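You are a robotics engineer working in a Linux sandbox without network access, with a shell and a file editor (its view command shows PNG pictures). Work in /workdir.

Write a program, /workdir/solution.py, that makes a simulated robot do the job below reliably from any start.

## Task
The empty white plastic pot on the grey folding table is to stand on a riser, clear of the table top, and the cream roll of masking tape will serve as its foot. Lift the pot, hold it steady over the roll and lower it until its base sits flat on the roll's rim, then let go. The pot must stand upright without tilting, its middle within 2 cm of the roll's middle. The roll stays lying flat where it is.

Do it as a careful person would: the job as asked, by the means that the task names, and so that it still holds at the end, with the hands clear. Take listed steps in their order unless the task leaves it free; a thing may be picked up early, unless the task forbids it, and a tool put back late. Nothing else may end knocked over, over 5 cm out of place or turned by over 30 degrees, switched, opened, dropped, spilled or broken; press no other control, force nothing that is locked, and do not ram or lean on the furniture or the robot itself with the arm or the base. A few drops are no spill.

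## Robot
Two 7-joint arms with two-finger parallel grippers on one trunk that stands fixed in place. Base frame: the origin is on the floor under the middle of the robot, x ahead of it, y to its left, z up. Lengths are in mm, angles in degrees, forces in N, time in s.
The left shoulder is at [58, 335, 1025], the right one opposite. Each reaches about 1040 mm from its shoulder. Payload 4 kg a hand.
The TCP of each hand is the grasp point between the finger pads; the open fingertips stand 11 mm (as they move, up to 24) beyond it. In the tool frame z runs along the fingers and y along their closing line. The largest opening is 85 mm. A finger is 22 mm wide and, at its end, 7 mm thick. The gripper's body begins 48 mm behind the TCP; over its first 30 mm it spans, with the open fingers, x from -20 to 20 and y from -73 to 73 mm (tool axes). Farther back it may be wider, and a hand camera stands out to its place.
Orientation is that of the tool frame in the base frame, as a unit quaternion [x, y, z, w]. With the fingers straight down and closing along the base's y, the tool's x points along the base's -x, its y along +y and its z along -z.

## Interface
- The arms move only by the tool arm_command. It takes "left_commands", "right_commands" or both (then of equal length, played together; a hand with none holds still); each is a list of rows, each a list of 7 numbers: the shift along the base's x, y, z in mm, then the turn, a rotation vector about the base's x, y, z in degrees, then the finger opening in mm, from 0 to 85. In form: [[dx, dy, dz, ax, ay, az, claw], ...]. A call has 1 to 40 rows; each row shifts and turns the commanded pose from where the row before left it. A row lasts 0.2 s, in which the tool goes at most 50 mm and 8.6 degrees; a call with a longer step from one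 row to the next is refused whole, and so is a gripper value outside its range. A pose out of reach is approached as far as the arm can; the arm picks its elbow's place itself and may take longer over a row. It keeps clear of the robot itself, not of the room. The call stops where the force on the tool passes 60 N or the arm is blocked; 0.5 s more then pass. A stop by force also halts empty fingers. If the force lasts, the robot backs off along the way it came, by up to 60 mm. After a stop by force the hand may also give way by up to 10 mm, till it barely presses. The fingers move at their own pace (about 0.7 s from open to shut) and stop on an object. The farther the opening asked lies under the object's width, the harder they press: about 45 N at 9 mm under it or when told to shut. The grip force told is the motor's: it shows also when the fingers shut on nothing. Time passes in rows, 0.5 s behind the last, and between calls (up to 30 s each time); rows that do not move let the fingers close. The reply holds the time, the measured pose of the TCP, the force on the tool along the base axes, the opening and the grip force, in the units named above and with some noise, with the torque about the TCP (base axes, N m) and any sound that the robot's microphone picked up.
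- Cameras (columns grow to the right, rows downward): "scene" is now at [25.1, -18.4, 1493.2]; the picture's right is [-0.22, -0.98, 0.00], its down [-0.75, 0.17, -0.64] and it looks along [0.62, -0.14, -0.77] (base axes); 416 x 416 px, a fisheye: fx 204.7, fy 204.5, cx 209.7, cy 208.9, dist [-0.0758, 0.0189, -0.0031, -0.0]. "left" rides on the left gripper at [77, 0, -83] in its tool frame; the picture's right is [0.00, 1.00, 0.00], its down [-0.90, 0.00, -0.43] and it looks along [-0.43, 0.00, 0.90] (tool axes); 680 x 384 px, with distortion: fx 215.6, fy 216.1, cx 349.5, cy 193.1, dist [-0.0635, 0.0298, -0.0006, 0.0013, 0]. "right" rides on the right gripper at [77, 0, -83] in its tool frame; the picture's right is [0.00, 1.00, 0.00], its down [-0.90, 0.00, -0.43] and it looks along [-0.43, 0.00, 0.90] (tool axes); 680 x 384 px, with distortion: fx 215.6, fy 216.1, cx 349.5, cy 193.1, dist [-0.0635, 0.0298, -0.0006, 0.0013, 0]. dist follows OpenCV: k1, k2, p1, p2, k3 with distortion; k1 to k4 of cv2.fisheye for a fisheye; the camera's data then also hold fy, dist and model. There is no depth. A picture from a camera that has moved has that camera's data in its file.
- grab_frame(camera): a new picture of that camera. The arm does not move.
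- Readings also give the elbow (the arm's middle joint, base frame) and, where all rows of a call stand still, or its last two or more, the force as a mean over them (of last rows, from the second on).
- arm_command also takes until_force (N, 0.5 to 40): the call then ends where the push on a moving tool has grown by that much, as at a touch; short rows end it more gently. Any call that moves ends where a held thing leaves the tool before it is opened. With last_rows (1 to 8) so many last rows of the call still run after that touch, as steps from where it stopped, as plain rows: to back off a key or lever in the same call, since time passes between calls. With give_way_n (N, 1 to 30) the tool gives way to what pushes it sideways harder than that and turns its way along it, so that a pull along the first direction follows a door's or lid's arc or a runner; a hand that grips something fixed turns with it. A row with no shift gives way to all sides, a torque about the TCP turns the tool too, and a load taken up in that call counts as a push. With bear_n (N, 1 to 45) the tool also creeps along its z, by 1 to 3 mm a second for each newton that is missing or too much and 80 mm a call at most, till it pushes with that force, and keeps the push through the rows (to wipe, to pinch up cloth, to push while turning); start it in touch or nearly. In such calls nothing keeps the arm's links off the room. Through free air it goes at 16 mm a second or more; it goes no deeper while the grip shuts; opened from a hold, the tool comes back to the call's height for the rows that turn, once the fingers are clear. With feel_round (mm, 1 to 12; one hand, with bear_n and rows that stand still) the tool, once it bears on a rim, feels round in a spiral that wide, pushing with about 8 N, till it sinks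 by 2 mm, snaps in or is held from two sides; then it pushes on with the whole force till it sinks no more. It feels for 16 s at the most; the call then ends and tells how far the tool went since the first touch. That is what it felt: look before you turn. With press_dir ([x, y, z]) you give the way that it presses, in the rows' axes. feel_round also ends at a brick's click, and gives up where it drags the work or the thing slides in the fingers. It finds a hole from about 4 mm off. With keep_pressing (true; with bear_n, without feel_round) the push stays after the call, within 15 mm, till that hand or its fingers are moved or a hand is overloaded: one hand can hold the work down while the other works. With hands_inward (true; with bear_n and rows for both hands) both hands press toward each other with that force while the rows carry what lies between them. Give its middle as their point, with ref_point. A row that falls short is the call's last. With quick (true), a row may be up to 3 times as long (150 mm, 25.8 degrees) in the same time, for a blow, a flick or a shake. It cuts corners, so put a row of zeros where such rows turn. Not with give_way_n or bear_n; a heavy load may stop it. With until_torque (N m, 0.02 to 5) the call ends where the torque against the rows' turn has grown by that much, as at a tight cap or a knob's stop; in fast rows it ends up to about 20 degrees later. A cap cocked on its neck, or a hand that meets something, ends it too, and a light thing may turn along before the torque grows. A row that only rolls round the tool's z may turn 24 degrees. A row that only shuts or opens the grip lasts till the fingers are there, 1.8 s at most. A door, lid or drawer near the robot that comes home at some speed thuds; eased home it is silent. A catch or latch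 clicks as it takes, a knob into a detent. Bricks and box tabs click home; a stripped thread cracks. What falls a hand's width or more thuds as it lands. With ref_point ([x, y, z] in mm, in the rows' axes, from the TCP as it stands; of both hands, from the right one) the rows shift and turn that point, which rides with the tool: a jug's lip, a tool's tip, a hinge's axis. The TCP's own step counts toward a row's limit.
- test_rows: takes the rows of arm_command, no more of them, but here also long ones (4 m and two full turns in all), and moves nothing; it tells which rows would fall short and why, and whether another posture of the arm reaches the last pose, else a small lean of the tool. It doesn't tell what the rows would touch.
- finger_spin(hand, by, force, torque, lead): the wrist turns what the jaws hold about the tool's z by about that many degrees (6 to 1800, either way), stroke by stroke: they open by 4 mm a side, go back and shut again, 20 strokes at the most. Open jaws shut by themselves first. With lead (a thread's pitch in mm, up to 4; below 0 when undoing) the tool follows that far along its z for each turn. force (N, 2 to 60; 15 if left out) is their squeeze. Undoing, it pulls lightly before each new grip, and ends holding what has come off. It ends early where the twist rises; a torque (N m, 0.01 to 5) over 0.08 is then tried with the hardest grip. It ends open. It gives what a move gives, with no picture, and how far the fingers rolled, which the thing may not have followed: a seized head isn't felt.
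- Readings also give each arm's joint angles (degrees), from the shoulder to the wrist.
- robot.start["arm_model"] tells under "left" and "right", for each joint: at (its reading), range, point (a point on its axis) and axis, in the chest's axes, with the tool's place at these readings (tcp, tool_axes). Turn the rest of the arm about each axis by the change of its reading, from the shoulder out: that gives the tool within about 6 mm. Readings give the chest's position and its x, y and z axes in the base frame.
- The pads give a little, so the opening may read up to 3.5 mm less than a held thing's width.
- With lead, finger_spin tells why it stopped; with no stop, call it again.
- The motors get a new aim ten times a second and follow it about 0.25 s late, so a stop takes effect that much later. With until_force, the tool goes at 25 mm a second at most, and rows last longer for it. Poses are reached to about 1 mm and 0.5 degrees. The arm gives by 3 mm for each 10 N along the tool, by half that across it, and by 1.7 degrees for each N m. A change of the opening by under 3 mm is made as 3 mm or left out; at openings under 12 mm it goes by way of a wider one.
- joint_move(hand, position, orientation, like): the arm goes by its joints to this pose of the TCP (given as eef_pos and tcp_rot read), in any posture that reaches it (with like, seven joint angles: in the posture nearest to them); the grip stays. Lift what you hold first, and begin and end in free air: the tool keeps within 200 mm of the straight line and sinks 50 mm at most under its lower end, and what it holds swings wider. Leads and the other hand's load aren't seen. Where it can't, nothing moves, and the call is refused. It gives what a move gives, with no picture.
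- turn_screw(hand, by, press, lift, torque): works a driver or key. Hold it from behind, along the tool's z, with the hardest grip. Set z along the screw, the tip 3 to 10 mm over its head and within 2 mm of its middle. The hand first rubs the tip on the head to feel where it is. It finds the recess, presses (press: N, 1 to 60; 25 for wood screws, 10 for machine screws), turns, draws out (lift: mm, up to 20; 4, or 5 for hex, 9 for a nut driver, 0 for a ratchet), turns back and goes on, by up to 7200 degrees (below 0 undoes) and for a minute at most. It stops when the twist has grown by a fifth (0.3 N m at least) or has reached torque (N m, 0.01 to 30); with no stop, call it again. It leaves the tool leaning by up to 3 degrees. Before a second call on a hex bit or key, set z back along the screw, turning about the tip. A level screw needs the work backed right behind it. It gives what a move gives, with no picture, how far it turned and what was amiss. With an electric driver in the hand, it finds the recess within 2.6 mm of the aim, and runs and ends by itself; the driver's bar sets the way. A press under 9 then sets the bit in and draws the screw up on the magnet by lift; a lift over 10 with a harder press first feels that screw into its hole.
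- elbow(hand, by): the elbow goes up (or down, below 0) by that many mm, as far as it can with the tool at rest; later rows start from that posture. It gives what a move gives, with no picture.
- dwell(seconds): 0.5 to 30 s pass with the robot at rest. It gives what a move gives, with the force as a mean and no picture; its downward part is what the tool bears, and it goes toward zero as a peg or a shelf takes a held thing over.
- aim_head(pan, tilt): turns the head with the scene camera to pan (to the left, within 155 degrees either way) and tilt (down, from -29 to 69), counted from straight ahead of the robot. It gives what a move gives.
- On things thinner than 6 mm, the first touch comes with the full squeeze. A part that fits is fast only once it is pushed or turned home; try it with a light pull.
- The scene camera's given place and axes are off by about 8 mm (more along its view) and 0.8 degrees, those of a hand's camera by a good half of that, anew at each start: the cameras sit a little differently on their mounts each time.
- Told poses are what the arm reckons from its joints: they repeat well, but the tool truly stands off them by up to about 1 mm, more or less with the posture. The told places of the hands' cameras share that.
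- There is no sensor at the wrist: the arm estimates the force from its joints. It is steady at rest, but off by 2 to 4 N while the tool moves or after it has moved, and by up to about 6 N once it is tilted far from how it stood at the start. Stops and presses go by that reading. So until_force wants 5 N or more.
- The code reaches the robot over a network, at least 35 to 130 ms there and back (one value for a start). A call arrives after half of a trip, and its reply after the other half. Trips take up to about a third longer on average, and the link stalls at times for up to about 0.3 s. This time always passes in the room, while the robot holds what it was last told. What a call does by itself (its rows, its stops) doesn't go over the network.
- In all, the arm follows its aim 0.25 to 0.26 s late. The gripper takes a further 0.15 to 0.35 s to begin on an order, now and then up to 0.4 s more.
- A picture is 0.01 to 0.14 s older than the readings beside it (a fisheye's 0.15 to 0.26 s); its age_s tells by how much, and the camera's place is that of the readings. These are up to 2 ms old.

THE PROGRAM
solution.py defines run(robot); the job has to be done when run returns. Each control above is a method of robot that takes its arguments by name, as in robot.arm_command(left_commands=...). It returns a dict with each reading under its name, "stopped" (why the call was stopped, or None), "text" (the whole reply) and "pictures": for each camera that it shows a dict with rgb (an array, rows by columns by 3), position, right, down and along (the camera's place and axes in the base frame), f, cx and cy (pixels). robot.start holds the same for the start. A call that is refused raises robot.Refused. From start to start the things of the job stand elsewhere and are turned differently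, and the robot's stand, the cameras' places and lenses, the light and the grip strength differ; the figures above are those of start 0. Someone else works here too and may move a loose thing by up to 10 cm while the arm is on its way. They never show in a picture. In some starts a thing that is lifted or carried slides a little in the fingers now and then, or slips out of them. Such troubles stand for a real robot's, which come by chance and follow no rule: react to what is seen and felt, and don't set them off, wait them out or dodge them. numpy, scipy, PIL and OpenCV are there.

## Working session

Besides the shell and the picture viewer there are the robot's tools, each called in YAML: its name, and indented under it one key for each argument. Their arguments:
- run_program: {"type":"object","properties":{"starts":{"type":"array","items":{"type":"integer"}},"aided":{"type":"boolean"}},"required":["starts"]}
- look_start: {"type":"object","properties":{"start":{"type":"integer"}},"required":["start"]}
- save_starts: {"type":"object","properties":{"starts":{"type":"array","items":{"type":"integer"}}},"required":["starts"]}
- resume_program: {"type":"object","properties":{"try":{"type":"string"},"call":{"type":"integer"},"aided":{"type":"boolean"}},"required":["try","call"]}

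Start 0 reads:
t: 0.0
left_eef_pos: [402.4, 222.0, 1095.8]
left_tcp_rot: [0.0, 1.0, 0.0, 0.0]
left_ft_force: [0.0, 0.0, 0.0]
left_ft_torque: [0.0, 0.0, 0.0]
left_width: 85.2
left_grip_force: 0.0
left_joint angles: [-20.2, 10.1, -44.9, 89.3, 7.1, 83.5, 154.9]
left_elbow: [122.1, 361.0, 1440.3]
right_eef_pos: [417.5, -192.8, 1108.7]
right_tcp_rot: [0.0, 1.0, 0.001, 0.002]
right_ft_force: [0.0, 0.0, 0.0]
right_ft_torque: [0.0, 0.0, 0.0]
right_width: 85.2
right_grip_force: 0.1
right_joint angles: [-21.5, 16.6, -57.4, 83.2, 14.0, 87.5, 144.7]
right_elbow: [164.0, -379.8, 1430.0]
chest position: [0.0, -0.0, 1024.7]
chest axes: [[1.0, 0.0, 0.0], [0.0, 1.0, 0.0], [0.0, 0.0, 1.0]]
head pan, tilt: [-12.8, 50.5]
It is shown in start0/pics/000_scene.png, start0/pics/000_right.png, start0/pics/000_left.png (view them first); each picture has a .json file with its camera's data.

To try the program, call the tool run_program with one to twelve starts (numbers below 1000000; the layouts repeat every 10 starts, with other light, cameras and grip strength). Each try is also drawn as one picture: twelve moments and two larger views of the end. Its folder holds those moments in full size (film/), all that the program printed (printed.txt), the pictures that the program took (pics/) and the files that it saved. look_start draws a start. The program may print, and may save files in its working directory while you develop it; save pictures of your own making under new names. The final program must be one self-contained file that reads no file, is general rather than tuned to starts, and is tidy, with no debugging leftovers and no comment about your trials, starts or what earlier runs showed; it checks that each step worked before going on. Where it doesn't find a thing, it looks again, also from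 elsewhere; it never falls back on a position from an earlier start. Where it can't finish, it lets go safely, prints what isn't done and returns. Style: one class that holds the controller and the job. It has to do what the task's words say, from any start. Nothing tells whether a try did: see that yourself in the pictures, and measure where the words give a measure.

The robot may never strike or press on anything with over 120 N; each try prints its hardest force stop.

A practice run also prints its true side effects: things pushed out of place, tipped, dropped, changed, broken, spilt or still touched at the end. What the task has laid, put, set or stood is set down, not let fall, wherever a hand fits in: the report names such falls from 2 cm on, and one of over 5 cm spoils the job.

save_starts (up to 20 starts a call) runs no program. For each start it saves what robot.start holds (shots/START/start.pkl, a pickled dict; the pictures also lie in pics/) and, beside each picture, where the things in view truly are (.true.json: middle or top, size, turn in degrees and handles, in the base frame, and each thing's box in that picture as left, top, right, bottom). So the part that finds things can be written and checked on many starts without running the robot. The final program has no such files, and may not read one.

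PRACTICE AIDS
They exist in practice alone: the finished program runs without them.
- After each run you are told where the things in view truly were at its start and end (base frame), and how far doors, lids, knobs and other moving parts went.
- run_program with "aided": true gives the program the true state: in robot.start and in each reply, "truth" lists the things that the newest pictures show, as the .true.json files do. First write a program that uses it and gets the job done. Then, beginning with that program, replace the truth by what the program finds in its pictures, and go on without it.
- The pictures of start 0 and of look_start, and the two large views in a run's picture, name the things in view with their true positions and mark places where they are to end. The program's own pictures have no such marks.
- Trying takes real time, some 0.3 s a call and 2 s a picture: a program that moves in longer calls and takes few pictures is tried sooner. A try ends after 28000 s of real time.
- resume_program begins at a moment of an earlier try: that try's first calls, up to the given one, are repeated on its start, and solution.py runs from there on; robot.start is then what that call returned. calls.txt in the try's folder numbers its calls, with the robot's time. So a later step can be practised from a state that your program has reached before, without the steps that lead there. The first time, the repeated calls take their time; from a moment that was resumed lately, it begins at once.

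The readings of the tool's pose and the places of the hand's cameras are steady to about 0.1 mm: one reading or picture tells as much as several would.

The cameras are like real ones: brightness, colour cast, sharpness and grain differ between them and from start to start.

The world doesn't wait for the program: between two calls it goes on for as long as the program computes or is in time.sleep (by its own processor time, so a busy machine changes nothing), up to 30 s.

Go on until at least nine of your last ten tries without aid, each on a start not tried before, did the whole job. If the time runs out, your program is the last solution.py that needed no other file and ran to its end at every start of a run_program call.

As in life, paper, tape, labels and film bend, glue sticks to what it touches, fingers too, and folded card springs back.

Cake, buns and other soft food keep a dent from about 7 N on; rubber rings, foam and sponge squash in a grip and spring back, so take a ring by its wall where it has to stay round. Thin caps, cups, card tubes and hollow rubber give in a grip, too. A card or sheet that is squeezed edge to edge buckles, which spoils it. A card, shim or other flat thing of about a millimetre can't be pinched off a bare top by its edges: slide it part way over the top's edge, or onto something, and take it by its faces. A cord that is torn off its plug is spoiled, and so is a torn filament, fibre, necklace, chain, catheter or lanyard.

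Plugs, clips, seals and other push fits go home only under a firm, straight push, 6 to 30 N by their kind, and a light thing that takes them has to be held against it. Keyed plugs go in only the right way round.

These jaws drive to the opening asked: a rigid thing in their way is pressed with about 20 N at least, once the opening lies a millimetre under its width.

```bash
cd /workdir; ls -laR . | head -50; cat start0/pics/*.json; nproc; free -g; python3 -c "import cv2, scipy, numpy; print(cv2.__version__, scipy.__version__, numpy.__version__)"; pip list 2>/dev/null
```

```text
.:
total 16
drwxr-xr-x  4 agent agent 4096 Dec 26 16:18 .
drwxr-xr-x 22 root  root  4096 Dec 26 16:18 ..
drwxr-xr-x  2 agent agent 4096 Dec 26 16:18 pics
drwxr-xr-x  3 agent agent 4096 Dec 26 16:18 start0

./pics:
total 8
drwxr-xr-x 2 agent agent 4096 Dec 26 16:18 .
drwxr-xr-x 4 agent agent 4096 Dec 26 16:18 ..

./start0:
total 12
drwxr-xr-x 3 agent agent 4096 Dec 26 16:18 .
drwxr-xr-x 4 agent agent 4096 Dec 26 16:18 ..
drwxr-xr-x 2 agent agent 4096 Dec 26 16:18 pics

./start0/pics:
total 1016
drwxr-xr-x 2 agent agent   4096 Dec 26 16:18 .
drwxr-xr-x 3 agent agent   4096 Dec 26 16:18 ..
-rw-r--r-- 1 agent agent    270 Jan  1  1970 000_left.json
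-rw-r--r-- 1 agent agent 374988 Jan  1  1970 000_left.png
-rw-r--r-- 1 agent agent    272 Jan  1  1970 000_right.json
-rw-r--r-- 1 agent agent 369413 Jan  1  1970 000_right.png
-rw-r--r-- 1 agent agent    271 Jan  1  1970 000_scene.json
-rw-r--r-- 1 agent agent 268783 Jan  1  1970 000_scene.png
{"position": [325.1, 221.5, 1178.6], "right": [0.0012, 1.0, 0.0007], "down": [0.9024, -0.0014, 0.431], "along": [0.431, 0.0001, -0.9024], "f": 215.6, "cx": 349.5, "cy": 193.1, "fy": 216.1, "dist": [-0.0635, 0.0298, -0.0006, 0.0013, 0], "model": "radial", "age_s": 0.031}{"position": [339.6, -192.5, 1191.5], "right": [0.0009, 1.0, 0.0029], "down": [0.9015, -0.002, 0.4327], "along": [0.4327, 0.0022, -0.9015], "f": 215.6, "cx": 349.5, "cy": 193.1, "fy": 216.1, "dist": [-0.0635, 0.0298, -0.0006, 0.0013, 0], "model": "radial", "age_s": 0.024}{"position": [25.1, -18.4, 1493.2], "right": [-0.2219, -0.9751, 0.0], "down": [-0.7522, 0.1711, -0.6364], "along": [0.6205, -0.1412, -0.7714], "f": 204.7, "cx": 209.7, "cy": 208.9, "fy": 204.5, "dist": [-0.0758, 0.0189, -0.0031, -0.0], "model": "fisheye", "age_s": 0.242}2
               total        used        free      shared  buff/cache   available
Mem:               3           0           3           0           0           3
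Swap:              0           0           0
4.12.0 1.16.1 2.3.5
```

View /workdir/start0/pics/000_scene.png

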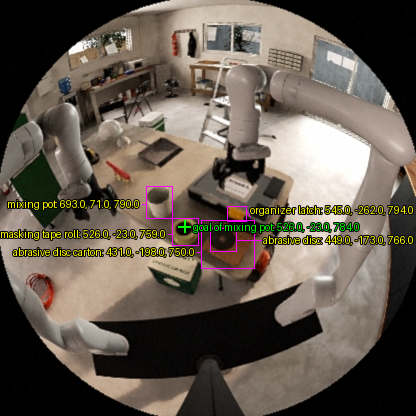

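View /workdir/start0/pics/000_right.png

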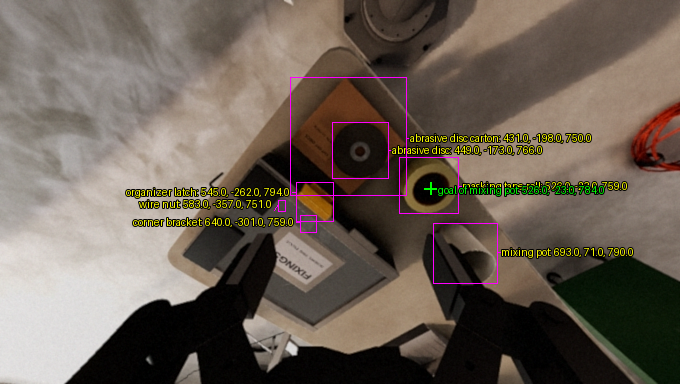

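View /workdir/start0/pics/000_left.png

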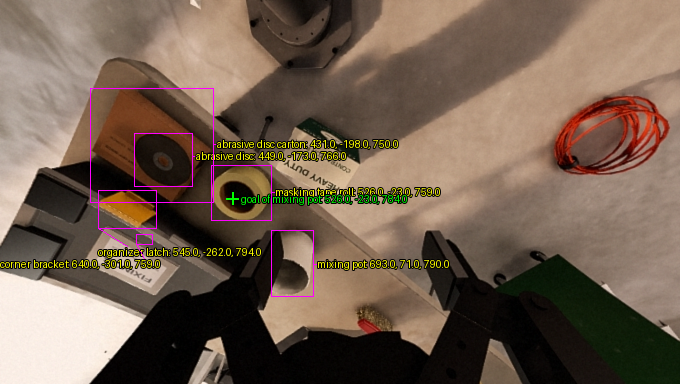

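save_starts:
  starts: [0,1,2,3,4,5,6,7,8,9,10,11,12,13,14,15,16,17,18,19]

```text
shots/0: start.pkl, pics/000_scene.true.json, pics/000_right.true.json, pics/000_left.true.json
shots/1: start.pkl, pics/000_scene.true.json, pics/000_right.true.json, pics/000_left.true.json
shots/2: start.pkl, pics/000_scene.true.json, pics/000_right.true.json, pics/000_left.true.json
shots/3: start.pkl, pics/000_scene.true.json, pics/000_right.true.json, pics/000_left.true.json
shots/4: start.pkl, pics/000_scene.true.json, pics/000_right.true.json, pics/000_left.true.json
shots/5: start.pkl, pics/000_scene.true.json, pics/000_right.true.json, pics/000_left.true.json
shots/6: start.pkl, pics/000_scene.true.json, pics/000_right.true.json, pics/000_left.true.json
shots/7: start.pkl, pics/000_scene.true.json, pics/000_right.true.json, pics/000_left.true.json
shots/8: start.pkl, pics/000_scene.true.json, pics/000_right.true.json, pics/000_left.true.json
shots/9: start.pkl, pics/000_scene.true.json, pics/000_right.true.json, pics/000_left.true.json
shots/10: start.pkl, pics/000_scene.true.json, pics/000_right.true.json, pics/000_left.true.json
shots/11: start.pkl, pics/000_scene.true.json, pics/000_right.true.json, pics/000_left.true.json
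shots/12: start.pkl, pics/000_scene.true.json, pics/000_right.true.json, pics/000_left.true.json
shots/13: start.pkl, pics/000_scene.true.json, pics/000_right.true.json, pics/000_left.true.json
shots/14: start.pkl, pics/000_scene.true.json, pics/000_right.true.json, pics/000_left.true.json
shots/15: start.pkl, pics/000_scene.true.json, pics/000_right.true.json, pics/000_left.true.json
shots/16: start.pkl, pics/000_scene.true.json, pics/000_right.true.json, pics/000_left.true.json
shots/17: start.pkl, pics/000_scene.true.json, pics/000_right.true.json, pics/000_left.true.json
shots/18: start.pkl, pics/000_scene.true.json, pics/000_right.true.json, pics/000_left.true.json
shots/19: start.pkl, pics/000_scene.true.json, pics/000_right.true.json, pics/000_left.true.json
```

```bash
cd /workdir; ls shots/0 shots/0/pics; cat shots/0/pics/000_scene.true.json; echo; python3 -c "
import pickle
d=pickle.load(open('shots/0/start.pkl','rb'))
for k,v in d.items():
    if k=='pictures':
        for c,p in v.items(): print(c,{a:(b if a!='rgb' else b.shape) for a,b in p.items()})
    else: print(k,repr(v))
"
```

```text
shots/0:
pics
start.pkl

shots/0/pics:
000_left.json
000_left.png
000_left.true.json
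000_right.json
000_right.png
000_right.true.json
000_scene.json
000_scene.png
000_scene.true.json
{"time_s": 0.0, "things": [{"name": "mixing pot", "centre": [693.0, 71.0, 790.0], "size": [116.0, 116.0, 110.0], "yaw": 135.0, "tilt": 0, "foot_top_z": [735.0, 845.0], "box": [146, 186, 172, 218]}, {"name": "masking tape roll", "centre": [526.0, -23.0, 759.0], "size": [114.0, 114.0, 48.0], "yaw": 83.0, "tilt": 0, "foot_top_z": [735.0, 783.0], "box": [172, 218, 198, 245]}, {"name": "abrasive disc", "centre": [449.0, -173.0, 766.0], "size": [114.0, 114.0, 3.0], "yaw": 135.0, "tilt": 0, "foot_top_z": [765.0, 768.0], "box": [210, 228, 236, 251]}, {"name": "organizer latch", "centre": [545.0, -262.0, 794.0], "handles": [[537.0, -254.0, 776.0]], "moves": "turns", "axis": [0.71, 0.71, 0.0], "pivot": [553.0, -270.0, 813.0], "now": -0.0, "shut_open": [0.0, 70.0], "box": [227, 206, 246, 221]}, {"name": "abrasive disc carton", "centre": [431.0, -198.0, 750.0], "size": [170.0, 160.0, 30.0], "yaw": -135.0, "tilt": 0, "foot_top_z": [735.0, 765.0], "box": [201, 220, 254, 268]}, {"name": "wire nut", "centre": [583.0, -357.0, 751.0], "size": [16.0, 16.0, 25.0], "yaw": -177.0, "tilt": 0, "foot_top_z": [739.0, 764.0]}, {"name": "corner bracket", "centre": [640.0, -301.0, 759.0], "size": [40.0, 30.0, 40.0], "yaw": 149.0, "tilt": 0, "foot_top_z": [739.0, 779.0]}]}
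stopped None
text 't: 0.0\nleft_eef_pos: [402.4, 222.0, 1095.8]\nleft_tcp_rot: [0.0, 1.0, 0.0, 0.0]\nleft_ft_force: [0.0, 0.0, 0.0]\nleft_ft_torque: [0.0, 0.0, 0.0]\nleft_width: 85.2\nleft_grip_force: 0.0\nleft_joint angles: [-20.2, 10.1, -44.9, 89.3, 7.1, 83.5, 154.9]\nleft_elbow: [122.1, 361.0, 1440.3]\nright_eef_pos: [417.5, -192.8, 1108.7]\nright_tcp_rot: [0.0, 1.0, 0.001, 0.002]\nright_ft_force: [0.0, 0.0, 0.0]\nright_ft_torque: [0.0, 0.0, 0.0]\nright_width: 85.2\nright_grip_force: 0.1\nright_joint angles: [-21.5, 16.6, -57.4, 83.2, 14.0, 87.5, 144.7]\nright_elbow: [164.0, -379.8, 1430.0]\nchest position: [0.0, -0.0, 1024.7]\nchest axes: [[1.0, 0.0, 0.0], [0.0, 1.0, 0.0], [0.0, 0.0, 1.0]]\nhead pan, tilt: [-12.8, 50.5]'
t 0.0
left_eef_pos [402.4, 222.0, 1095.8]
left_tcp_rot [0.0, 1.0, 0.0, 0.0]
left_ft_force [0.0, 0.0, 0.0]
left_ft_torque [0.0, 0.0, 0.0]
left_width 85.2
left_grip_force 0.0
left_joint angles [-20.2, 10.1, -44.9, 89.3, 7.1, 83.5, 154.9]
left_elbow [122.1, 361.0, 1440.3]
right_eef_pos [417.5, -192.8, 1108.7]
right_tcp_rot [0.0, 1.0, 0.001, 0.002]
right_ft_force [0.0, 0.0, 0.0]
right_ft_torque [0.0, 0.0, 0.0]
right_width 85.2
right_grip_force 0.1
right_joint angles [-21.5, 16.6, -57.4, 83.2, 14.0, 87.5, 144.7]
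right_elbow [164.0, -379.8, 1430.0]
chest position [0.0, -0.0, 1024.7]
chest axes [[1.0, 0.0, 0.0], [0.0, 1.0, 0.0], [0.0, 0.0, 1.0]]
head pan, tilt [-12.8, 50.5]
scene {'position': array([  25.1,  -18.4, 1493.2]), 'right': array([-0.2219, -0.9751,  0.    ]), 'down': array([-0.7522,  0.1711, -0.6364]), 'along': array([ 0.6205, -0.1412, -0.7714]), 'f': 204.7, 'cx': 209.7, 'cy': 208.9, 'fy': 204.5, 'dist': array([-0.0758,  0.0189, -0.0031, -0.    ]), 'model': 'fisheye', 'age_s': 0.242, 'rgb': (416, 416, 3)}
right {'position': array([ 339.6, -192.5, 1191.5]), 'right': array([9.0e-04, 1.0e+00, 2.9e-03]), 'down': array([ 0.9015, -0.002 ,  0.4327]), 'along': array([ 0.4327,  0.0022, -0.9015]), 'f': 215.6, 'cx': 349.5, 'cy': 193.1, 'fy': 216.1, 'dist': array([-0.0635,  0.0298, -0.0006,  0.0013,  0.    ]), 'model': 'radial', 'age_s': 0.024, 'rgb': (384, 680, 3)}
left {'position': array([ 325.1,  221.5, 1178.6]), 'right': array([1.2e-03, 1.0e+00, 7.0e-04]), 'down': array([ 0.9024, -0.0014,  0.431 ]), 'along': array([ 4.310e-01,  1.000e-04, -9.024e-01]), 'f': 215.6, 'cx': 349.5, 'cy': 193.1, 'fy': 216.1, 'dist': array([-0.0635,  0.0298, -0.0006,  0.0013,  0.    ]), 'model': 'radial', 'age_s': 0.031, 'rgb': (384, 680, 3)}
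arm_model {'left': {'at': [-20.18, 10.07, -44.92, 89.35, 7.12, 83.5, 154.91], 'range': [[-175.0, 175.0], [-126.0, 126.0], [-175.0, 175.0], [2.0, 145.0], [-175.0, 175.0], [-117.0, 117.0], [-175.0, 175.0]], 'point': [[60.0, 330.0, -128.4], [58.1, 335.0, 0.0], [90.5, 353.7, 207.1], [122.4, 360.6, 415.1], [307.3, 267.0, 392.4], [402.6, 222.2, 380.5], [402.6, 221.9, 213.0]], 'axis': [[0.0, 0.0, -1.0], [-0.3449, 0.9386, 0.0], [0.1641, 0.0603, 0.9846], [0.4083, 0.9045, -0.1234], [0.8998, -0.4215, -0.1125], [0.4242, 0.9056, -0.0003], [0.0005, -0.0005, -1.0]], 'slides': [False, False, False, False, False, False, False], 'tcp': [402.6, 221.9, 71.0], 'tool_axes': [[-1.0, 0.0002, -0.0005], [0.0002, 1.0, -0.0005], [0.0005, -0.0005, -1.0]]}, 'right': {'at': [-21.55, 16.61, -57.4, 83.25, 13.95, 87.5, 144.72], 'range': [[-175.0, 175.0], [-126.0, 126.0], [-175.0, 175.0], [2.0, 145.0], [-175.0, 175.0], [-117.0, 117.0], [-175.0, 175.0]], 'point': [[60.0, -330.0, -128.4], [58.0, -335.0, 0.0], [111.6, -363.0, 201.6], [164.1, -380.0, 404.7], [330.5, -254.6, 397.9], [416.8, -193.3, 393.6], [417.1, -192.8, 226.1]], 'axis': [[0.0, 0.0, 1.0], [0.3673, 0.9301, 0.0], [-0.2659, 0.105, -0.9583], [-0.5529, 0.7977, 0.2409], [-0.8154, -0.5774, 0.0403], [-0.5779, 0.8161, -0.0001], [-0.0027, -0.0019, 1.0]], 'slides': [False, False, False, False, False, False, False], 'tcp': [417.5, -192.6, 84.1], 'tool_axes': [[-1.0, -0.0003, -0.0027], [-0.0003, 1.0, 0.0019], [0.0027, 0.0019, -1.0]]}}
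```

```bash
cd /workdir; python3 -c "
import json,pickle
for s in range(20):
    d=pickle.load(open(f'shots/{s}/start.pkl','rb'))
    print('START',s,d['left_eef_pos'],d['right_eef_pos'],d.get('head pan, tilt'), d.get('chest position'))
    seen={}
    for c in ['scene','left','right']:
        t=json.load(open(f'shots/{s}/pics/000_{c}.true.json'))
        if isinstance(t,dict): t=t.get('things',t)
        for o in t:
            seen.setdefault(o['name'],o)
    for n,o in seen.items():
        if s<10 or 'pot' in n or 'tape' in n: print('   ',{k:v for k,v in o.items() if k!='box'})
"
```

```text
START 0 [402.4, 222.0, 1095.8] [417.5, -192.8, 1108.7] [-12.8, 50.5] [0.0, -0.0, 1024.7]
    {'name': 'mixing pot', 'centre': [693.0, 71.0, 790.0], 'size': [116.0, 116.0, 110.0], 'yaw': 135.0, 'tilt': 0, 'foot_top_z': [735.0, 845.0]}
    {'name': 'masking tape roll', 'centre': [526.0, -23.0, 759.0], 'size': [114.0, 114.0, 48.0], 'yaw': 83.0, 'tilt': 0, 'foot_top_z': [735.0, 783.0]}
    {'name': 'abrasive disc', 'centre': [449.0, -173.0, 766.0], 'size': [114.0, 114.0, 3.0], 'yaw': 135.0, 'tilt': 0, 'foot_top_z': [765.0, 768.0]}
    {'name': 'organizer latch', 'centre': [545.0, -262.0, 794.0], 'handles': [[537.0, -254.0, 776.0]], 'moves': 'turns', 'axis': [0.71, 0.71, 0.0], 'pivot': [553.0, -270.0, 813.0], 'now': -0.0, 'shut_open': [0.0, 70.0]}
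    {'name': 'abrasive disc carton', 'centre': [431.0, -198.0, 750.0], 'size': [170.0, 160.0, 30.0], 'yaw': -135.0, 'tilt': 0, 'foot_top_z': [735.0, 765.0]}
    {'name': 'wire nut', 'centre': [583.0, -357.0, 751.0], 'size': [16.0, 16.0, 25.0], 'yaw': -177.0, 'tilt': 0, 'foot_top_z': [739.0, 764.0]}
    {'name': 'corner bracket', 'centre': [640.0, -301.0, 759.0], 'size': [40.0, 30.0, 40.0], 'yaw': 149.0, 'tilt': 0, 'foot_top_z': [739.0, 779.0]}
START 1 [438.7, 138.5, 1099.6] [453.2, -299.9, 1058.9] [-29.4, 42.2] [-0.3, -0.0, 1024.8]
    {'name': 'mixing pot', 'centre': [693.0, 0.0, 790.0], 'size': [116.0, 116.0, 110.0], 'yaw': 135.0, 'tilt': 0, 'foot_top_z': [735.0, 845.0]}
    {'name': 'masking tape roll', 'centre': [583.0, -166.0, 759.0], 'size': [114.0, 114.0, 48.0], 'yaw': 26.0, 'tilt': 0, 'foot_top_z': [735.0, 783.0]}
    {'name': 'organizer latch', 'centre': [545.0, -333.0, 794.0], 'handles': [[537.0, -325.0, 776.0]], 'moves': 'turns', 'axis': [0.71, 0.71, 0.0], 'pivot': [553.0, -341.0, 813.0], 'now': -0.0, 'shut_open': [0.0, 70.0]}
    {'name': 'abrasive disc', 'centre': [449.0, -244.0, 766.0], 'size': [114.0, 114.0, 3.0], 'yaw': 135.0, 'tilt': 0, 'foot_top_z': [765.0, 768.0]}
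    {'name': 'abrasive disc carton', 'centre': [431.0, -269.0, 750.0], 'size': [170.0, 160.0, 30.0], 'yaw': -135.0, 'tilt': 0, 'foot_top_z': [735.0, 765.0]}
    {'name': 'wire nut', 'centre': [583.0, -428.0, 751.0], 'size': [16.0, 16.0, 25.0], 'yaw': -177.0, 'tilt': 0, 'foot_top_z': [739.0, 764.0]}
    {'name': 'corner bracket', 'centre': [640.0, -371.0, 759.0], 'size': [40.0, 30.0, 40.0], 'yaw': 149.0, 'tilt': 0, 'foot_top_z': [739.0, 779.0]}
    {'name': 'organizer lid', 'centre': [716.0, -403.0, 799.0], 'handles': [[642.0, -232.0, 804.0]], 'moves': 'turns', 'axis': [0.71, 0.71, 0.0], 'pivot': [834.0, -523.0, 799.0], 'now': -0.0, 'shut_open': [0.0, 110.0]}
    {'name': 'screw organizer', 'centre': [716.0, -404.0, 766.0], 'size': [420.0, 336.0, 62.0], 'yaw': -135.0, 'tilt': 0, 'foot_top_z': [735.0, 797.0]}
START 2 [493.2, 227.6, 1066.9] [422.1, -183.3, 1085.6] [-4.7, 57.8] [-0.1, -0.1, 1024.5]
    {'name': 'mixing pot', 'centre': [658.0, 106.0, 790.0], 'size': [116.0, 116.0, 110.0], 'yaw': 135.0, 'tilt': 0, 'foot_top_z': [735.0, 845.0]}
    {'name': 'masking tape roll', 'centre': [549.0, -25.0, 759.0], 'size': [114.0, 114.0, 48.0], 'yaw': 114.0, 'tilt': 0, 'foot_top_z': [735.0, 783.0]}
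    {'name': 'organizer latch', 'centre': [510.0, -227.0, 794.0], 'handles': [[501.0, -219.0, 776.0]], 'moves': 'turns', 'axis': [0.71, 0.71, 0.0], 'pivot': [518.0, -235.0, 813.0], 'now': -0.0, 'shut_open': [0.0, 70.0]}
    {'name': 'abrasive disc', 'centre': [414.0, -138.0, 766.0], 'size': [114.0, 114.0, 3.0], 'yaw': 135.0, 'tilt': 0, 'foot_top_z': [765.0, 768.0]}
    {'name': 'abrasive disc carton', 'centre': [396.0, -163.0, 750.0], 'size': [170.0, 160.0, 30.0], 'yaw': -135.0, 'tilt': 0, 'foot_top_z': [735.0, 765.0]}
    {'name': 'wire nut', 'centre': [548.0, -322.0, 751.0], 'size': [16.0, 16.0, 25.0], 'yaw': -177.0, 'tilt': 0, 'foot_top_z': [739.0, 764.0]}
    {'name': 'corner bracket', 'centre': [605.0, -265.0, 759.0], 'size': [40.0, 30.0, 40.0], 'yaw': 149.0, 'tilt': 0, 'foot_top_z': [739.0, 779.0]}
    {'name': 'organizer lid', 'centre': [681.0, -297.0, 799.0], 'handles': [[607.0, -126.0, 804.0]], 'moves': 'turns', 'axis': [0.71, 0.71, 0.0], 'pivot': [799.0, -417.0, 799.0], 'now': -0.0, 'shut_open': [0.0, 110.0]}
    {'name': 'screw organizer', 'centre': [680.0, -298.0, 766.0], 'size': [420.0, 336.0, 62.0], 'yaw': -135.0, 'tilt': 0, 'foot_top_z': [735.0, 797.0]}
START 3 [482.0, 252.5, 1073.9] [438.6, -136.0, 1069.5] [15.8, 34.7] [0.0, -0.1, 1024.9]
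    {'name': 'mixing pot', 'centre': [693.0, 71.0, 790.0], 'size': [116.0, 116.0, 110.0], 'yaw': 135.0, 'tilt': 0, 'foot_top_z': [735.0, 845.0]}
    {'name': 'masking tape roll', 'centre': [585.0, -47.0, 759.0], 'size': [114.0, 114.0, 48.0], 'yaw': -41.0, 'tilt': 0, 'foot_top_z': [735.0, 783.0]}
    {'name': 'abrasive disc', 'centre': [449.0, -173.0, 766.0], 'size': [114.0, 114.0, 3.0], 'yaw': 135.0, 'tilt': 0, 'foot_top_z': [765.0, 768.0]}
    {'name': 'organizer latch', 'centre': [545.0, -262.0, 794.0], 'handles': [[537.0, -254.0, 776.0]], 'moves': 'turns', 'axis': [0.71, 0.71, 0.0], 'pivot': [553.0, -270.0, 813.0], 'now': -0.0, 'shut_open': [0.0, 70.0]}
    {'name': 'abrasive disc carton', 'centre': [431.0, -198.0, 750.0], 'size': [170.0, 160.0, 30.0], 'yaw': -135.0, 'tilt': 0, 'foot_top_z': [735.0, 765.0]}
    {'name': 'wire nut', 'centre': [583.0, -357.0, 751.0], 'size': [16.0, 16.0, 25.0], 'yaw': -177.0, 'tilt': 0, 'foot_top_z': [739.0, 764.0]}
    {'name': 'corner bracket', 'centre': [640.0, -301.0, 759.0], 'size': [40.0, 30.0, 40.0], 'yaw': 149.0, 'tilt': 0, 'foot_top_z': [739.0, 779.0]}
    {'name': 'organizer lid', 'centre': [716.0, -332.0, 799.0], 'handles': [[642.0, -161.0, 804.0]], 'moves': 'turns', 'axis': [0.71, 0.71, 0.0], 'pivot': [834.0, -453.0, 799.0], 'now': -0.0, 'shut_open': [0.0, 110.0]}
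START 4 [524.2, 143.6, 1001.2] [501.6, -208.8, 1009.2] [-27.3, 43.9] [-0.1, 0.1, 1024.7]
    {'name': 'mixing pot', 'centre': [658.0, 35.0, 790.0], 'size': [116.0, 116.0, 110.0], 'yaw': 135.0, 'tilt': 0, 'foot_top_z': [735.0, 845.0]}
    {'name': 'masking tape roll', 'centre': [538.0, -84.0, 759.0], 'size': [114.0, 114.0, 48.0], 'yaw': 144.0, 'tilt': 0, 'foot_top_z': [735.0, 783.0]}
    {'name': 'organizer latch', 'centre': [510.0, -297.0, 794.0], 'handles': [[501.0, -289.0, 776.0]], 'moves': 'turns', 'axis': [0.71, 0.71, 0.0], 'pivot': [518.0, -305.0, 813.0], 'now': -0.0, 'shut_open': [0.0, 70.0]}
    {'name': 'abrasive disc', 'centre': [414.0, -209.0, 766.0], 'size': [114.0, 114.0, 3.0], 'yaw': 135.0, 'tilt': 0, 'foot_top_z': [765.0, 768.0]}
    {'name': 'abrasive disc carton', 'centre': [396.0, -233.0, 750.0], 'size': [170.0, 160.0, 30.0], 'yaw': -135.0, 'tilt': 0, 'foot_top_z': [735.0, 765.0]}
    {'name': 'corner bracket', 'centre': [605.0, -336.0, 759.0], 'size': [40.0, 30.0, 40.0], 'yaw': 149.0, 'tilt': 0, 'foot_top_z': [739.0, 779.0]}
    {'name': 'organizer lid', 'centre': [681.0, -368.0, 799.0], 'handles': [[607.0, -197.0, 804.0]], 'moves': 'turns', 'axis': [0.71, 0.71, 0.0], 'pivot': [799.0, -488.0, 799.0], 'now': -0.0, 'shut_open': [0.0, 110.0]}
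    {'name': 'wire nut', 'centre': [548.0, -392.0, 751.0], 'size': [16.0, 16.0, 25.0], 'yaw': -177.0, 'tilt': 0, 'foot_top_z': [739.0, 764.0]}
    {'name': 'driver bit', 'centre': [703.0, -237.0, 742.0], 'size': [51.0, 8.0, 7.0], 'yaw': 135.0, 'tilt': 0, 'foot_top_z': [739.0, 746.0]}
    {'name': 'screw organizer', 'centre': [680.0, -369.0, 766.0], 'size': [420.0, 336.0, 62.0], 'yaw': -135.0, 'tilt': 0, 'foot_top_z': [735.0, 797.0]}
START 5 [464.8, 282.4, 1069.0] [418.2, -191.3, 1108.1] [18.1, 46.9] [-0.1, 0.0, 1024.9]
    {'name': 'mixing pot', 'centre': [693.0, 71.0, 790.0], 'size': [116.0, 116.0, 110.0], 'yaw': 135.0, 'tilt': 0, 'foot_top_z': [735.0, 845.0]}
    {'name': 'masking tape roll', 'centre': [546.0, 6.0, 759.0], 'size': [114.0, 114.0, 48.0], 'yaw': 81.0, 'tilt': 0, 'foot_top_z': [735.0, 783.0]}
    {'name': 'abrasive disc', 'centre': [449.0, -173.0, 766.0], 'size': [114.0, 114.0, 3.0], 'yaw': 135.0, 'tilt': 0, 'foot_top_z': [765.0, 768.0]}
    {'name': 'organizer latch', 'centre': [545.0, -262.0, 794.0], 'handles': [[537.0, -254.0, 776.0]], 'moves': 'turns', 'axis': [0.71, 0.71, 0.0], 'pivot': [553.0, -270.0, 813.0], 'now': -0.0, 'shut_open': [0.0, 70.0]}
    {'name': 'abrasive disc carton', 'centre': [431.0, -198.0, 750.0], 'size': [170.0, 160.0, 30.0], 'yaw': -135.0, 'tilt': 0, 'foot_top_z': [735.0, 765.0]}
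    {'name': 'wire nut', 'centre': [583.0, -357.0, 751.0], 'size': [16.0, 16.0, 25.0], 'yaw': -177.0, 'tilt': 0, 'foot_top_z': [739.0, 764.0]}
    {'name': 'corner bracket', 'centre': [640.0, -301.0, 759.0], 'size': [40.0, 30.0, 40.0], 'yaw': 149.0, 'tilt': 0, 'foot_top_z': [739.0, 779.0]}
START 6 [419.9, 186.9, 1095.9] [480.6, -253.7, 1015.4] [-1.2, 27.7] [0.1, -0.1, 1024.7]
    {'name': 'mixing pot', 'centre': [728.0, 35.0, 790.0], 'size': [116.0, 116.0, 110.0], 'yaw': 135.0, 'tilt': 0, 'foot_top_z': [735.0, 845.0]}
    {'name': 'masking tape roll', 'centre': [599.0, -103.0, 759.0], 'size': [114.0, 114.0, 48.0], 'yaw': -81.0, 'tilt': 0, 'foot_top_z': [735.0, 783.0]}
    {'name': 'organizer latch', 'centre': [580.0, -297.0, 794.0], 'handles': [[572.0, -289.0, 776.0]], 'moves': 'turns', 'axis': [0.71, 0.71, 0.0], 'pivot': [588.0, -305.0, 813.0], 'now': -0.0, 'shut_open': [0.0, 70.0]}
    {'name': 'abrasive disc', 'centre': [484.0, -209.0, 766.0], 'size': [114.0, 114.0, 3.0], 'yaw': 135.0, 'tilt': 0, 'foot_top_z': [765.0, 768.0]}
    {'name': 'abrasive disc carton', 'centre': [467.0, -233.0, 750.0], 'size': [170.0, 160.0, 30.0], 'yaw': -135.0, 'tilt': 0, 'foot_top_z': [735.0, 765.0]}
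    {'name': 'wire nut', 'centre': [619.0, -392.0, 751.0], 'size': [16.0, 16.0, 25.0], 'yaw': -177.0, 'tilt': 0, 'foot_top_z': [739.0, 764.0]}
    {'name': 'corner bracket', 'centre': [675.0, -336.0, 759.0], 'size': [40.0, 30.0, 40.0], 'yaw': 149.0, 'tilt': 0, 'foot_top_z': [739.0, 779.0]}
    {'name': 'organizer lid', 'centre': [751.0, -368.0, 799.0], 'handles': [[677.0, -197.0, 804.0]], 'moves': 'turns', 'axis': [0.71, 0.71, 0.0], 'pivot': [870.0, -488.0, 799.0], 'now': -0.0, 'shut_open': [0.0, 110.0]}
    {'name': 'screw organizer', 'centre': [751.0, -369.0, 766.0], 'size': [420.0, 336.0, 62.0], 'yaw': -135.0, 'tilt': 0, 'foot_top_z': [735.0, 797.0]}
    {'name': 'driver bit', 'centre': [816.0, -194.0, 742.0], 'size': [51.0, 8.0, 7.0], 'yaw': 135.0, 'tilt': 0, 'foot_top_z': [739.0, 746.0]}
START 7 [490.4, 234.2, 1068.7] [434.7, -149.5, 1072.7] [-25.9, 52.4] [0.1, -0.1, 1024.8]
    {'name': 'mixing pot', 'centre': [693.0, 71.0, 790.0], 'size': [116.0, 116.0, 110.0], 'yaw': 135.0, 'tilt': 0, 'foot_top_z': [735.0, 845.0]}
    {'name': 'masking tape roll', 'centre': [528.0, -26.0, 759.0], 'size': [114.0, 114.0, 48.0], 'yaw': -179.0, 'tilt': 0, 'foot_top_z': [735.0, 783.0]}
    {'name': 'abrasive disc', 'centre': [449.0, -173.0, 766.0], 'size': [114.0, 114.0, 3.0], 'yaw': 135.0, 'tilt': 0, 'foot_top_z': [765.0, 768.0]}
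    {'name': 'organizer latch', 'centre': [545.0, -262.0, 794.0], 'handles': [[537.0, -254.0, 776.0]], 'moves': 'turns', 'axis': [0.71, 0.71, 0.0], 'pivot': [553.0, -270.0, 813.0], 'now': -0.0, 'shut_open': [0.0, 70.0]}
    {'name': 'abrasive disc carton', 'centre': [431.0, -198.0, 750.0], 'size': [170.0, 160.0, 30.0], 'yaw': -135.0, 'tilt': 0, 'foot_top_z': [735.0, 765.0]}
    {'name': 'wire nut', 'centre': [583.0, -357.0, 751.0], 'size': [16.0, 16.0, 25.0], 'yaw': -177.0, 'tilt': 0, 'foot_top_z': [739.0, 764.0]}
    {'name': 'corner bracket', 'centre': [640.0, -301.0, 759.0], 'size': [40.0, 30.0, 40.0], 'yaw': 149.0, 'tilt': 0, 'foot_top_z': [739.0, 779.0]}
    {'name': 'organizer lid', 'centre': [716.0, -332.0, 799.0], 'handles': [[642.0, -161.0, 804.0]], 'moves': 'turns', 'axis': [0.71, 0.71, 0.0], 'pivot': [834.0, -453.0, 799.0], 'now': -0.0, 'shut_open': [0.0, 110.0]}
START 8 [409.9, 209.4, 1088.6] [419.3, -188.2, 1080.1] [-13.5, 45.6] [0.0, 0.1, 1024.9]
    {'name': 'mixing pot', 'centre': [728.0, 106.0, 790.0], 'size': [116.0, 116.0, 110.0], 'yaw': 135.0, 'tilt': 0, 'foot_top_z': [735.0, 845.0]}
    {'name': 'masking tape roll', 'centre': [598.0, -8.0, 759.0], 'size': [114.0, 114.0, 48.0], 'yaw': -61.0, 'tilt': 0, 'foot_top_z': [735.0, 783.0]}
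    {'name': 'abrasive disc', 'centre': [484.0, -138.0, 766.0], 'size': [114.0, 114.0, 3.0], 'yaw': 135.0, 'tilt': 0, 'foot_top_z': [765.0, 768.0]}
    {'name': 'organizer latch', 'centre': [580.0, -227.0, 794.0], 'handles': [[572.0, -219.0, 776.0]], 'moves': 'turns', 'axis': [0.71, 0.71, 0.0], 'pivot': [588.0, -235.0, 813.0], 'now': -0.0, 'shut_open': [0.0, 70.0]}
    {'name': 'abrasive disc carton', 'centre': [467.0, -163.0, 750.0], 'size': [170.0, 160.0, 30.0], 'yaw': -135.0, 'tilt': 0, 'foot_top_z': [735.0, 765.0]}
    {'name': 'corner bracket', 'centre': [675.0, -265.0, 759.0], 'size': [40.0, 30.0, 40.0], 'yaw': 149.0, 'tilt': 0, 'foot_top_z': [739.0, 779.0]}
    {'name': 'organizer lid', 'centre': [751.0, -297.0, 799.0], 'handles': [[677.0, -126.0, 804.0]], 'moves': 'turns', 'axis': [0.71, 0.71, 0.0], 'pivot': [870.0, -417.0, 799.0], 'now': -0.0, 'shut_open': [0.0, 110.0]}
START 9 [534.9, 251.4, 1007.1] [410.6, -208.4, 1085.3] [8.0, 66.9] [0.1, 0.1, 1024.8]
    {'name': 'mixing pot', 'centre': [728.0, 35.0, 790.0], 'size': [116.0, 116.0, 110.0], 'yaw': 135.0, 'tilt': 0, 'foot_top_z': [735.0, 845.0]}
    {'name': 'masking tape roll', 'centre': [619.0, -101.0, 759.0], 'size': [114.0, 114.0, 48.0], 'yaw': 47.0, 'tilt': 0, 'foot_top_z': [735.0, 783.0]}
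    {'name': 'abrasive disc', 'centre': [484.0, -209.0, 766.0], 'size': [114.0, 114.0, 3.0], 'yaw': 135.0, 'tilt': 0, 'foot_top_z': [765.0, 768.0]}
    {'name': 'abrasive disc carton', 'centre': [467.0, -233.0, 750.0], 'size': [170.0, 160.0, 30.0], 'yaw': -135.0, 'tilt': 0, 'foot_top_z': [735.0, 765.0]}
    {'name': 'organizer latch', 'centre': [580.0, -297.0, 794.0], 'handles': [[572.0, -289.0, 776.0]], 'moves': 'turns', 'axis': [0.71, 0.71, 0.0], 'pivot': [588.0, -305.0, 813.0], 'now': -0.0, 'shut_open': [0.0, 70.0]}
    {'name': 'wire nut', 'centre': [619.0, -392.0, 751.0], 'size': [16.0, 16.0, 25.0], 'yaw': -177.0, 'tilt': 0, 'foot_top_z': [739.0, 764.0]}
START 10 [507.6, 193.5, 1027.8] [489.2, -237.7, 1058.4] [-8.7, 68.8] [0.0, 0.0, 1024.8]
    {'name': 'mixing pot', 'centre': [693.0, 71.0, 790.0], 'size': [116.0, 116.0, 110.0], 'yaw': 135.0, 'tilt': 0, 'foot_top_z': [735.0, 845.0]}
    {'name': 'masking tape roll', 'centre': [526.0, -23.0, 759.0], 'size': [114.0, 114.0, 48.0], 'yaw': 83.0, 'tilt': 0, 'foot_top_z': [735.0, 783.0]}
START 11 [437.2, 143.2, 1077.9] [487.7, -240.1, 1019.9] [-14.7, 29.2] [0.1, 0.0, 1024.9]
    {'name': 'mixing pot', 'centre': [693.0, 0.0, 790.0], 'size': [116.0, 116.0, 110.0], 'yaw': 135.0, 'tilt': 0, 'foot_top_z': [735.0, 845.0]}
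    {'name': 'masking tape roll', 'centre': [583.0, -166.0, 759.0], 'size': [114.0, 114.0, 48.0], 'yaw': 26.0, 'tilt': 0, 'foot_top_z': [735.0, 783.0]}
START 12 [462.6, 285.5, 1089.8] [427.6, -169.1, 1078.7] [29.6, 48.1] [-0.1, 0.1, 1024.6]
    {'name': 'mixing pot', 'centre': [658.0, 106.0, 790.0], 'size': [116.0, 116.0, 110.0], 'yaw': 135.0, 'tilt': 0, 'foot_top_z': [735.0, 845.0]}
    {'name': 'masking tape roll', 'centre': [549.0, -25.0, 759.0], 'size': [114.0, 114.0, 48.0], 'yaw': 114.0, 'tilt': 0, 'foot_top_z': [735.0, 783.0]}
START 13 [496.1, 221.3, 1037.3] [426.4, -172.2, 1059.7] [-7.0, 51.4] [0.1, 0.1, 1024.8]
    {'name': 'mixing pot', 'centre': [693.0, 71.0, 790.0], 'size': [116.0, 116.0, 110.0], 'yaw': 135.0, 'tilt': 0, 'foot_top_z': [735.0, 845.0]}
    {'name': 'masking tape roll', 'centre': [585.0, -47.0, 759.0], 'size': [114.0, 114.0, 48.0], 'yaw': -41.0, 'tilt': 0, 'foot_top_z': [735.0, 783.0]}
START 14 [489.0, 237.9, 1040.8] [411.6, -205.1, 1087.0] [-25.7, 46.5] [0.1, 0.1, 1024.9]
    {'name': 'mixing pot', 'centre': [658.0, 35.0, 790.0], 'size': [116.0, 116.0, 110.0], 'yaw': 135.0, 'tilt': 0, 'foot_top_z': [735.0, 845.0]}
    {'name': 'masking tape roll', 'centre': [538.0, -84.0, 759.0], 'size': [114.0, 114.0, 48.0], 'yaw': 144.0, 'tilt': 0, 'foot_top_z': [735.0, 783.0]}
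START 15 [486.3, 241.8, 1004.1] [517.6, -163.1, 1003.7] [0.4, 53.4] [0.0, 0.0, 1024.8]
    {'name': 'mixing pot', 'centre': [693.0, 71.0, 790.0], 'size': [116.0, 116.0, 110.0], 'yaw': 135.0, 'tilt': 0, 'foot_top_z': [735.0, 845.0]}
    {'name': 'masking tape roll', 'centre': [546.0, 6.0, 759.0], 'size': [114.0, 114.0, 48.0], 'yaw': 81.0, 'tilt': 0, 'foot_top_z': [735.0, 783.0]}
START 16 [421.2, 184.5, 1087.9] [485.0, -245.7, 1006.2] [6.1, 66.9] [0.0, -0.0, 1024.6]
    {'name': 'mixing pot', 'centre': [728.0, 35.0, 790.0], 'size': [116.0, 116.0, 110.0], 'yaw': 135.0, 'tilt': 0, 'foot_top_z': [735.0, 845.0]}
    {'name': 'masking tape roll', 'centre': [599.0, -103.0, 759.0], 'size': [114.0, 114.0, 48.0], 'yaw': -81.0, 'tilt': 0, 'foot_top_z': [735.0, 783.0]}
START 17 [472.7, 267.4, 1011.9] [437.7, -140.7, 1098.5] [-3.5, 68.8] [0.0, -0.1, 1024.8]
    {'name': 'mixing pot', 'centre': [693.0, 71.0, 790.0], 'size': [116.0, 116.0, 110.0], 'yaw': 135.0, 'tilt': 0, 'foot_top_z': [735.0, 845.0]}
    {'name': 'masking tape roll', 'centre': [528.0, -26.0, 759.0], 'size': [114.0, 114.0, 48.0], 'yaw': -179.0, 'tilt': 0, 'foot_top_z': [735.0, 783.0]}
START 18 [456.4, 295.0, 1102.8] [500.1, -211.8, 1003.6] [32.7, 68.8] [-0.1, 0.1, 1024.9]
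    {'name': 'mixing pot', 'centre': [728.0, 106.0, 790.0], 'size': [116.0, 116.0, 110.0], 'yaw': 135.0, 'tilt': 0, 'foot_top_z': [735.0, 845.0]}
    {'name': 'masking tape roll', 'centre': [598.0, -8.0, 759.0], 'size': [114.0, 114.0, 48.0], 'yaw': -61.0, 'tilt': 0, 'foot_top_z': [735.0, 783.0]}
START 19 [445.3, 115.4, 1105.5] [476.2, -262.2, 1075.6] [-5.4, 60.2] [0.1, 0.0, 1024.8]
    {'name': 'mixing pot', 'centre': [728.0, 35.0, 790.0], 'size': [116.0, 116.0, 110.0], 'yaw': 135.0, 'tilt': 0, 'foot_top_z': [735.0, 845.0]}
    {'name': 'masking tape roll', 'centre': [619.0, -101.0, 759.0], 'size': [114.0, 114.0, 48.0], 'yaw': 47.0, 'tilt': 0, 'foot_top_z': [735.0, 783.0]}
```

```bash
cd /workdir; mkdir -p view; cat > montage.py <<'E'
import sys,cv2,numpy as np
def montage(ims,cols,out,scale=1):
    h=max(i.shape[0] for i in ims); w=max(i.shape[1] for i in ims)
    rows=(len(ims)+cols-1)//cols
    M=np.zeros((rows*h,cols*w,3),np.uint8)
    for k,i in enumerate(ims):
        if i.ndim==2: i=np.dstack([i]*3)
        M[k//cols*h:k//cols*h+i.shape[0],k%cols*w:k%cols*w+i.shape[1]]=i
    if scale!=1: M=cv2.resize(M,None,fx=scale,fy=scale,interpolation=cv2.INTER_CUBIC if scale>1 else cv2.INTER_AREA)
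    cv2.imwrite(out,M)
E
python3 -c "
from montage import *
montage([cv2.imread(f'shots/{s}/pics/000_scene.png') for s in range(12)],4,'view/scenes.png')
montage([cv2.imread(f'shots/{s}/pics/000_left.png') for s in range(12)],3,'view/lefts.png')
montage([cv2.imread(f'shots/{s}/pics/000_right.png') for s in range(12)],3,'view/rights.png')
"
```

```text
(no output)
```

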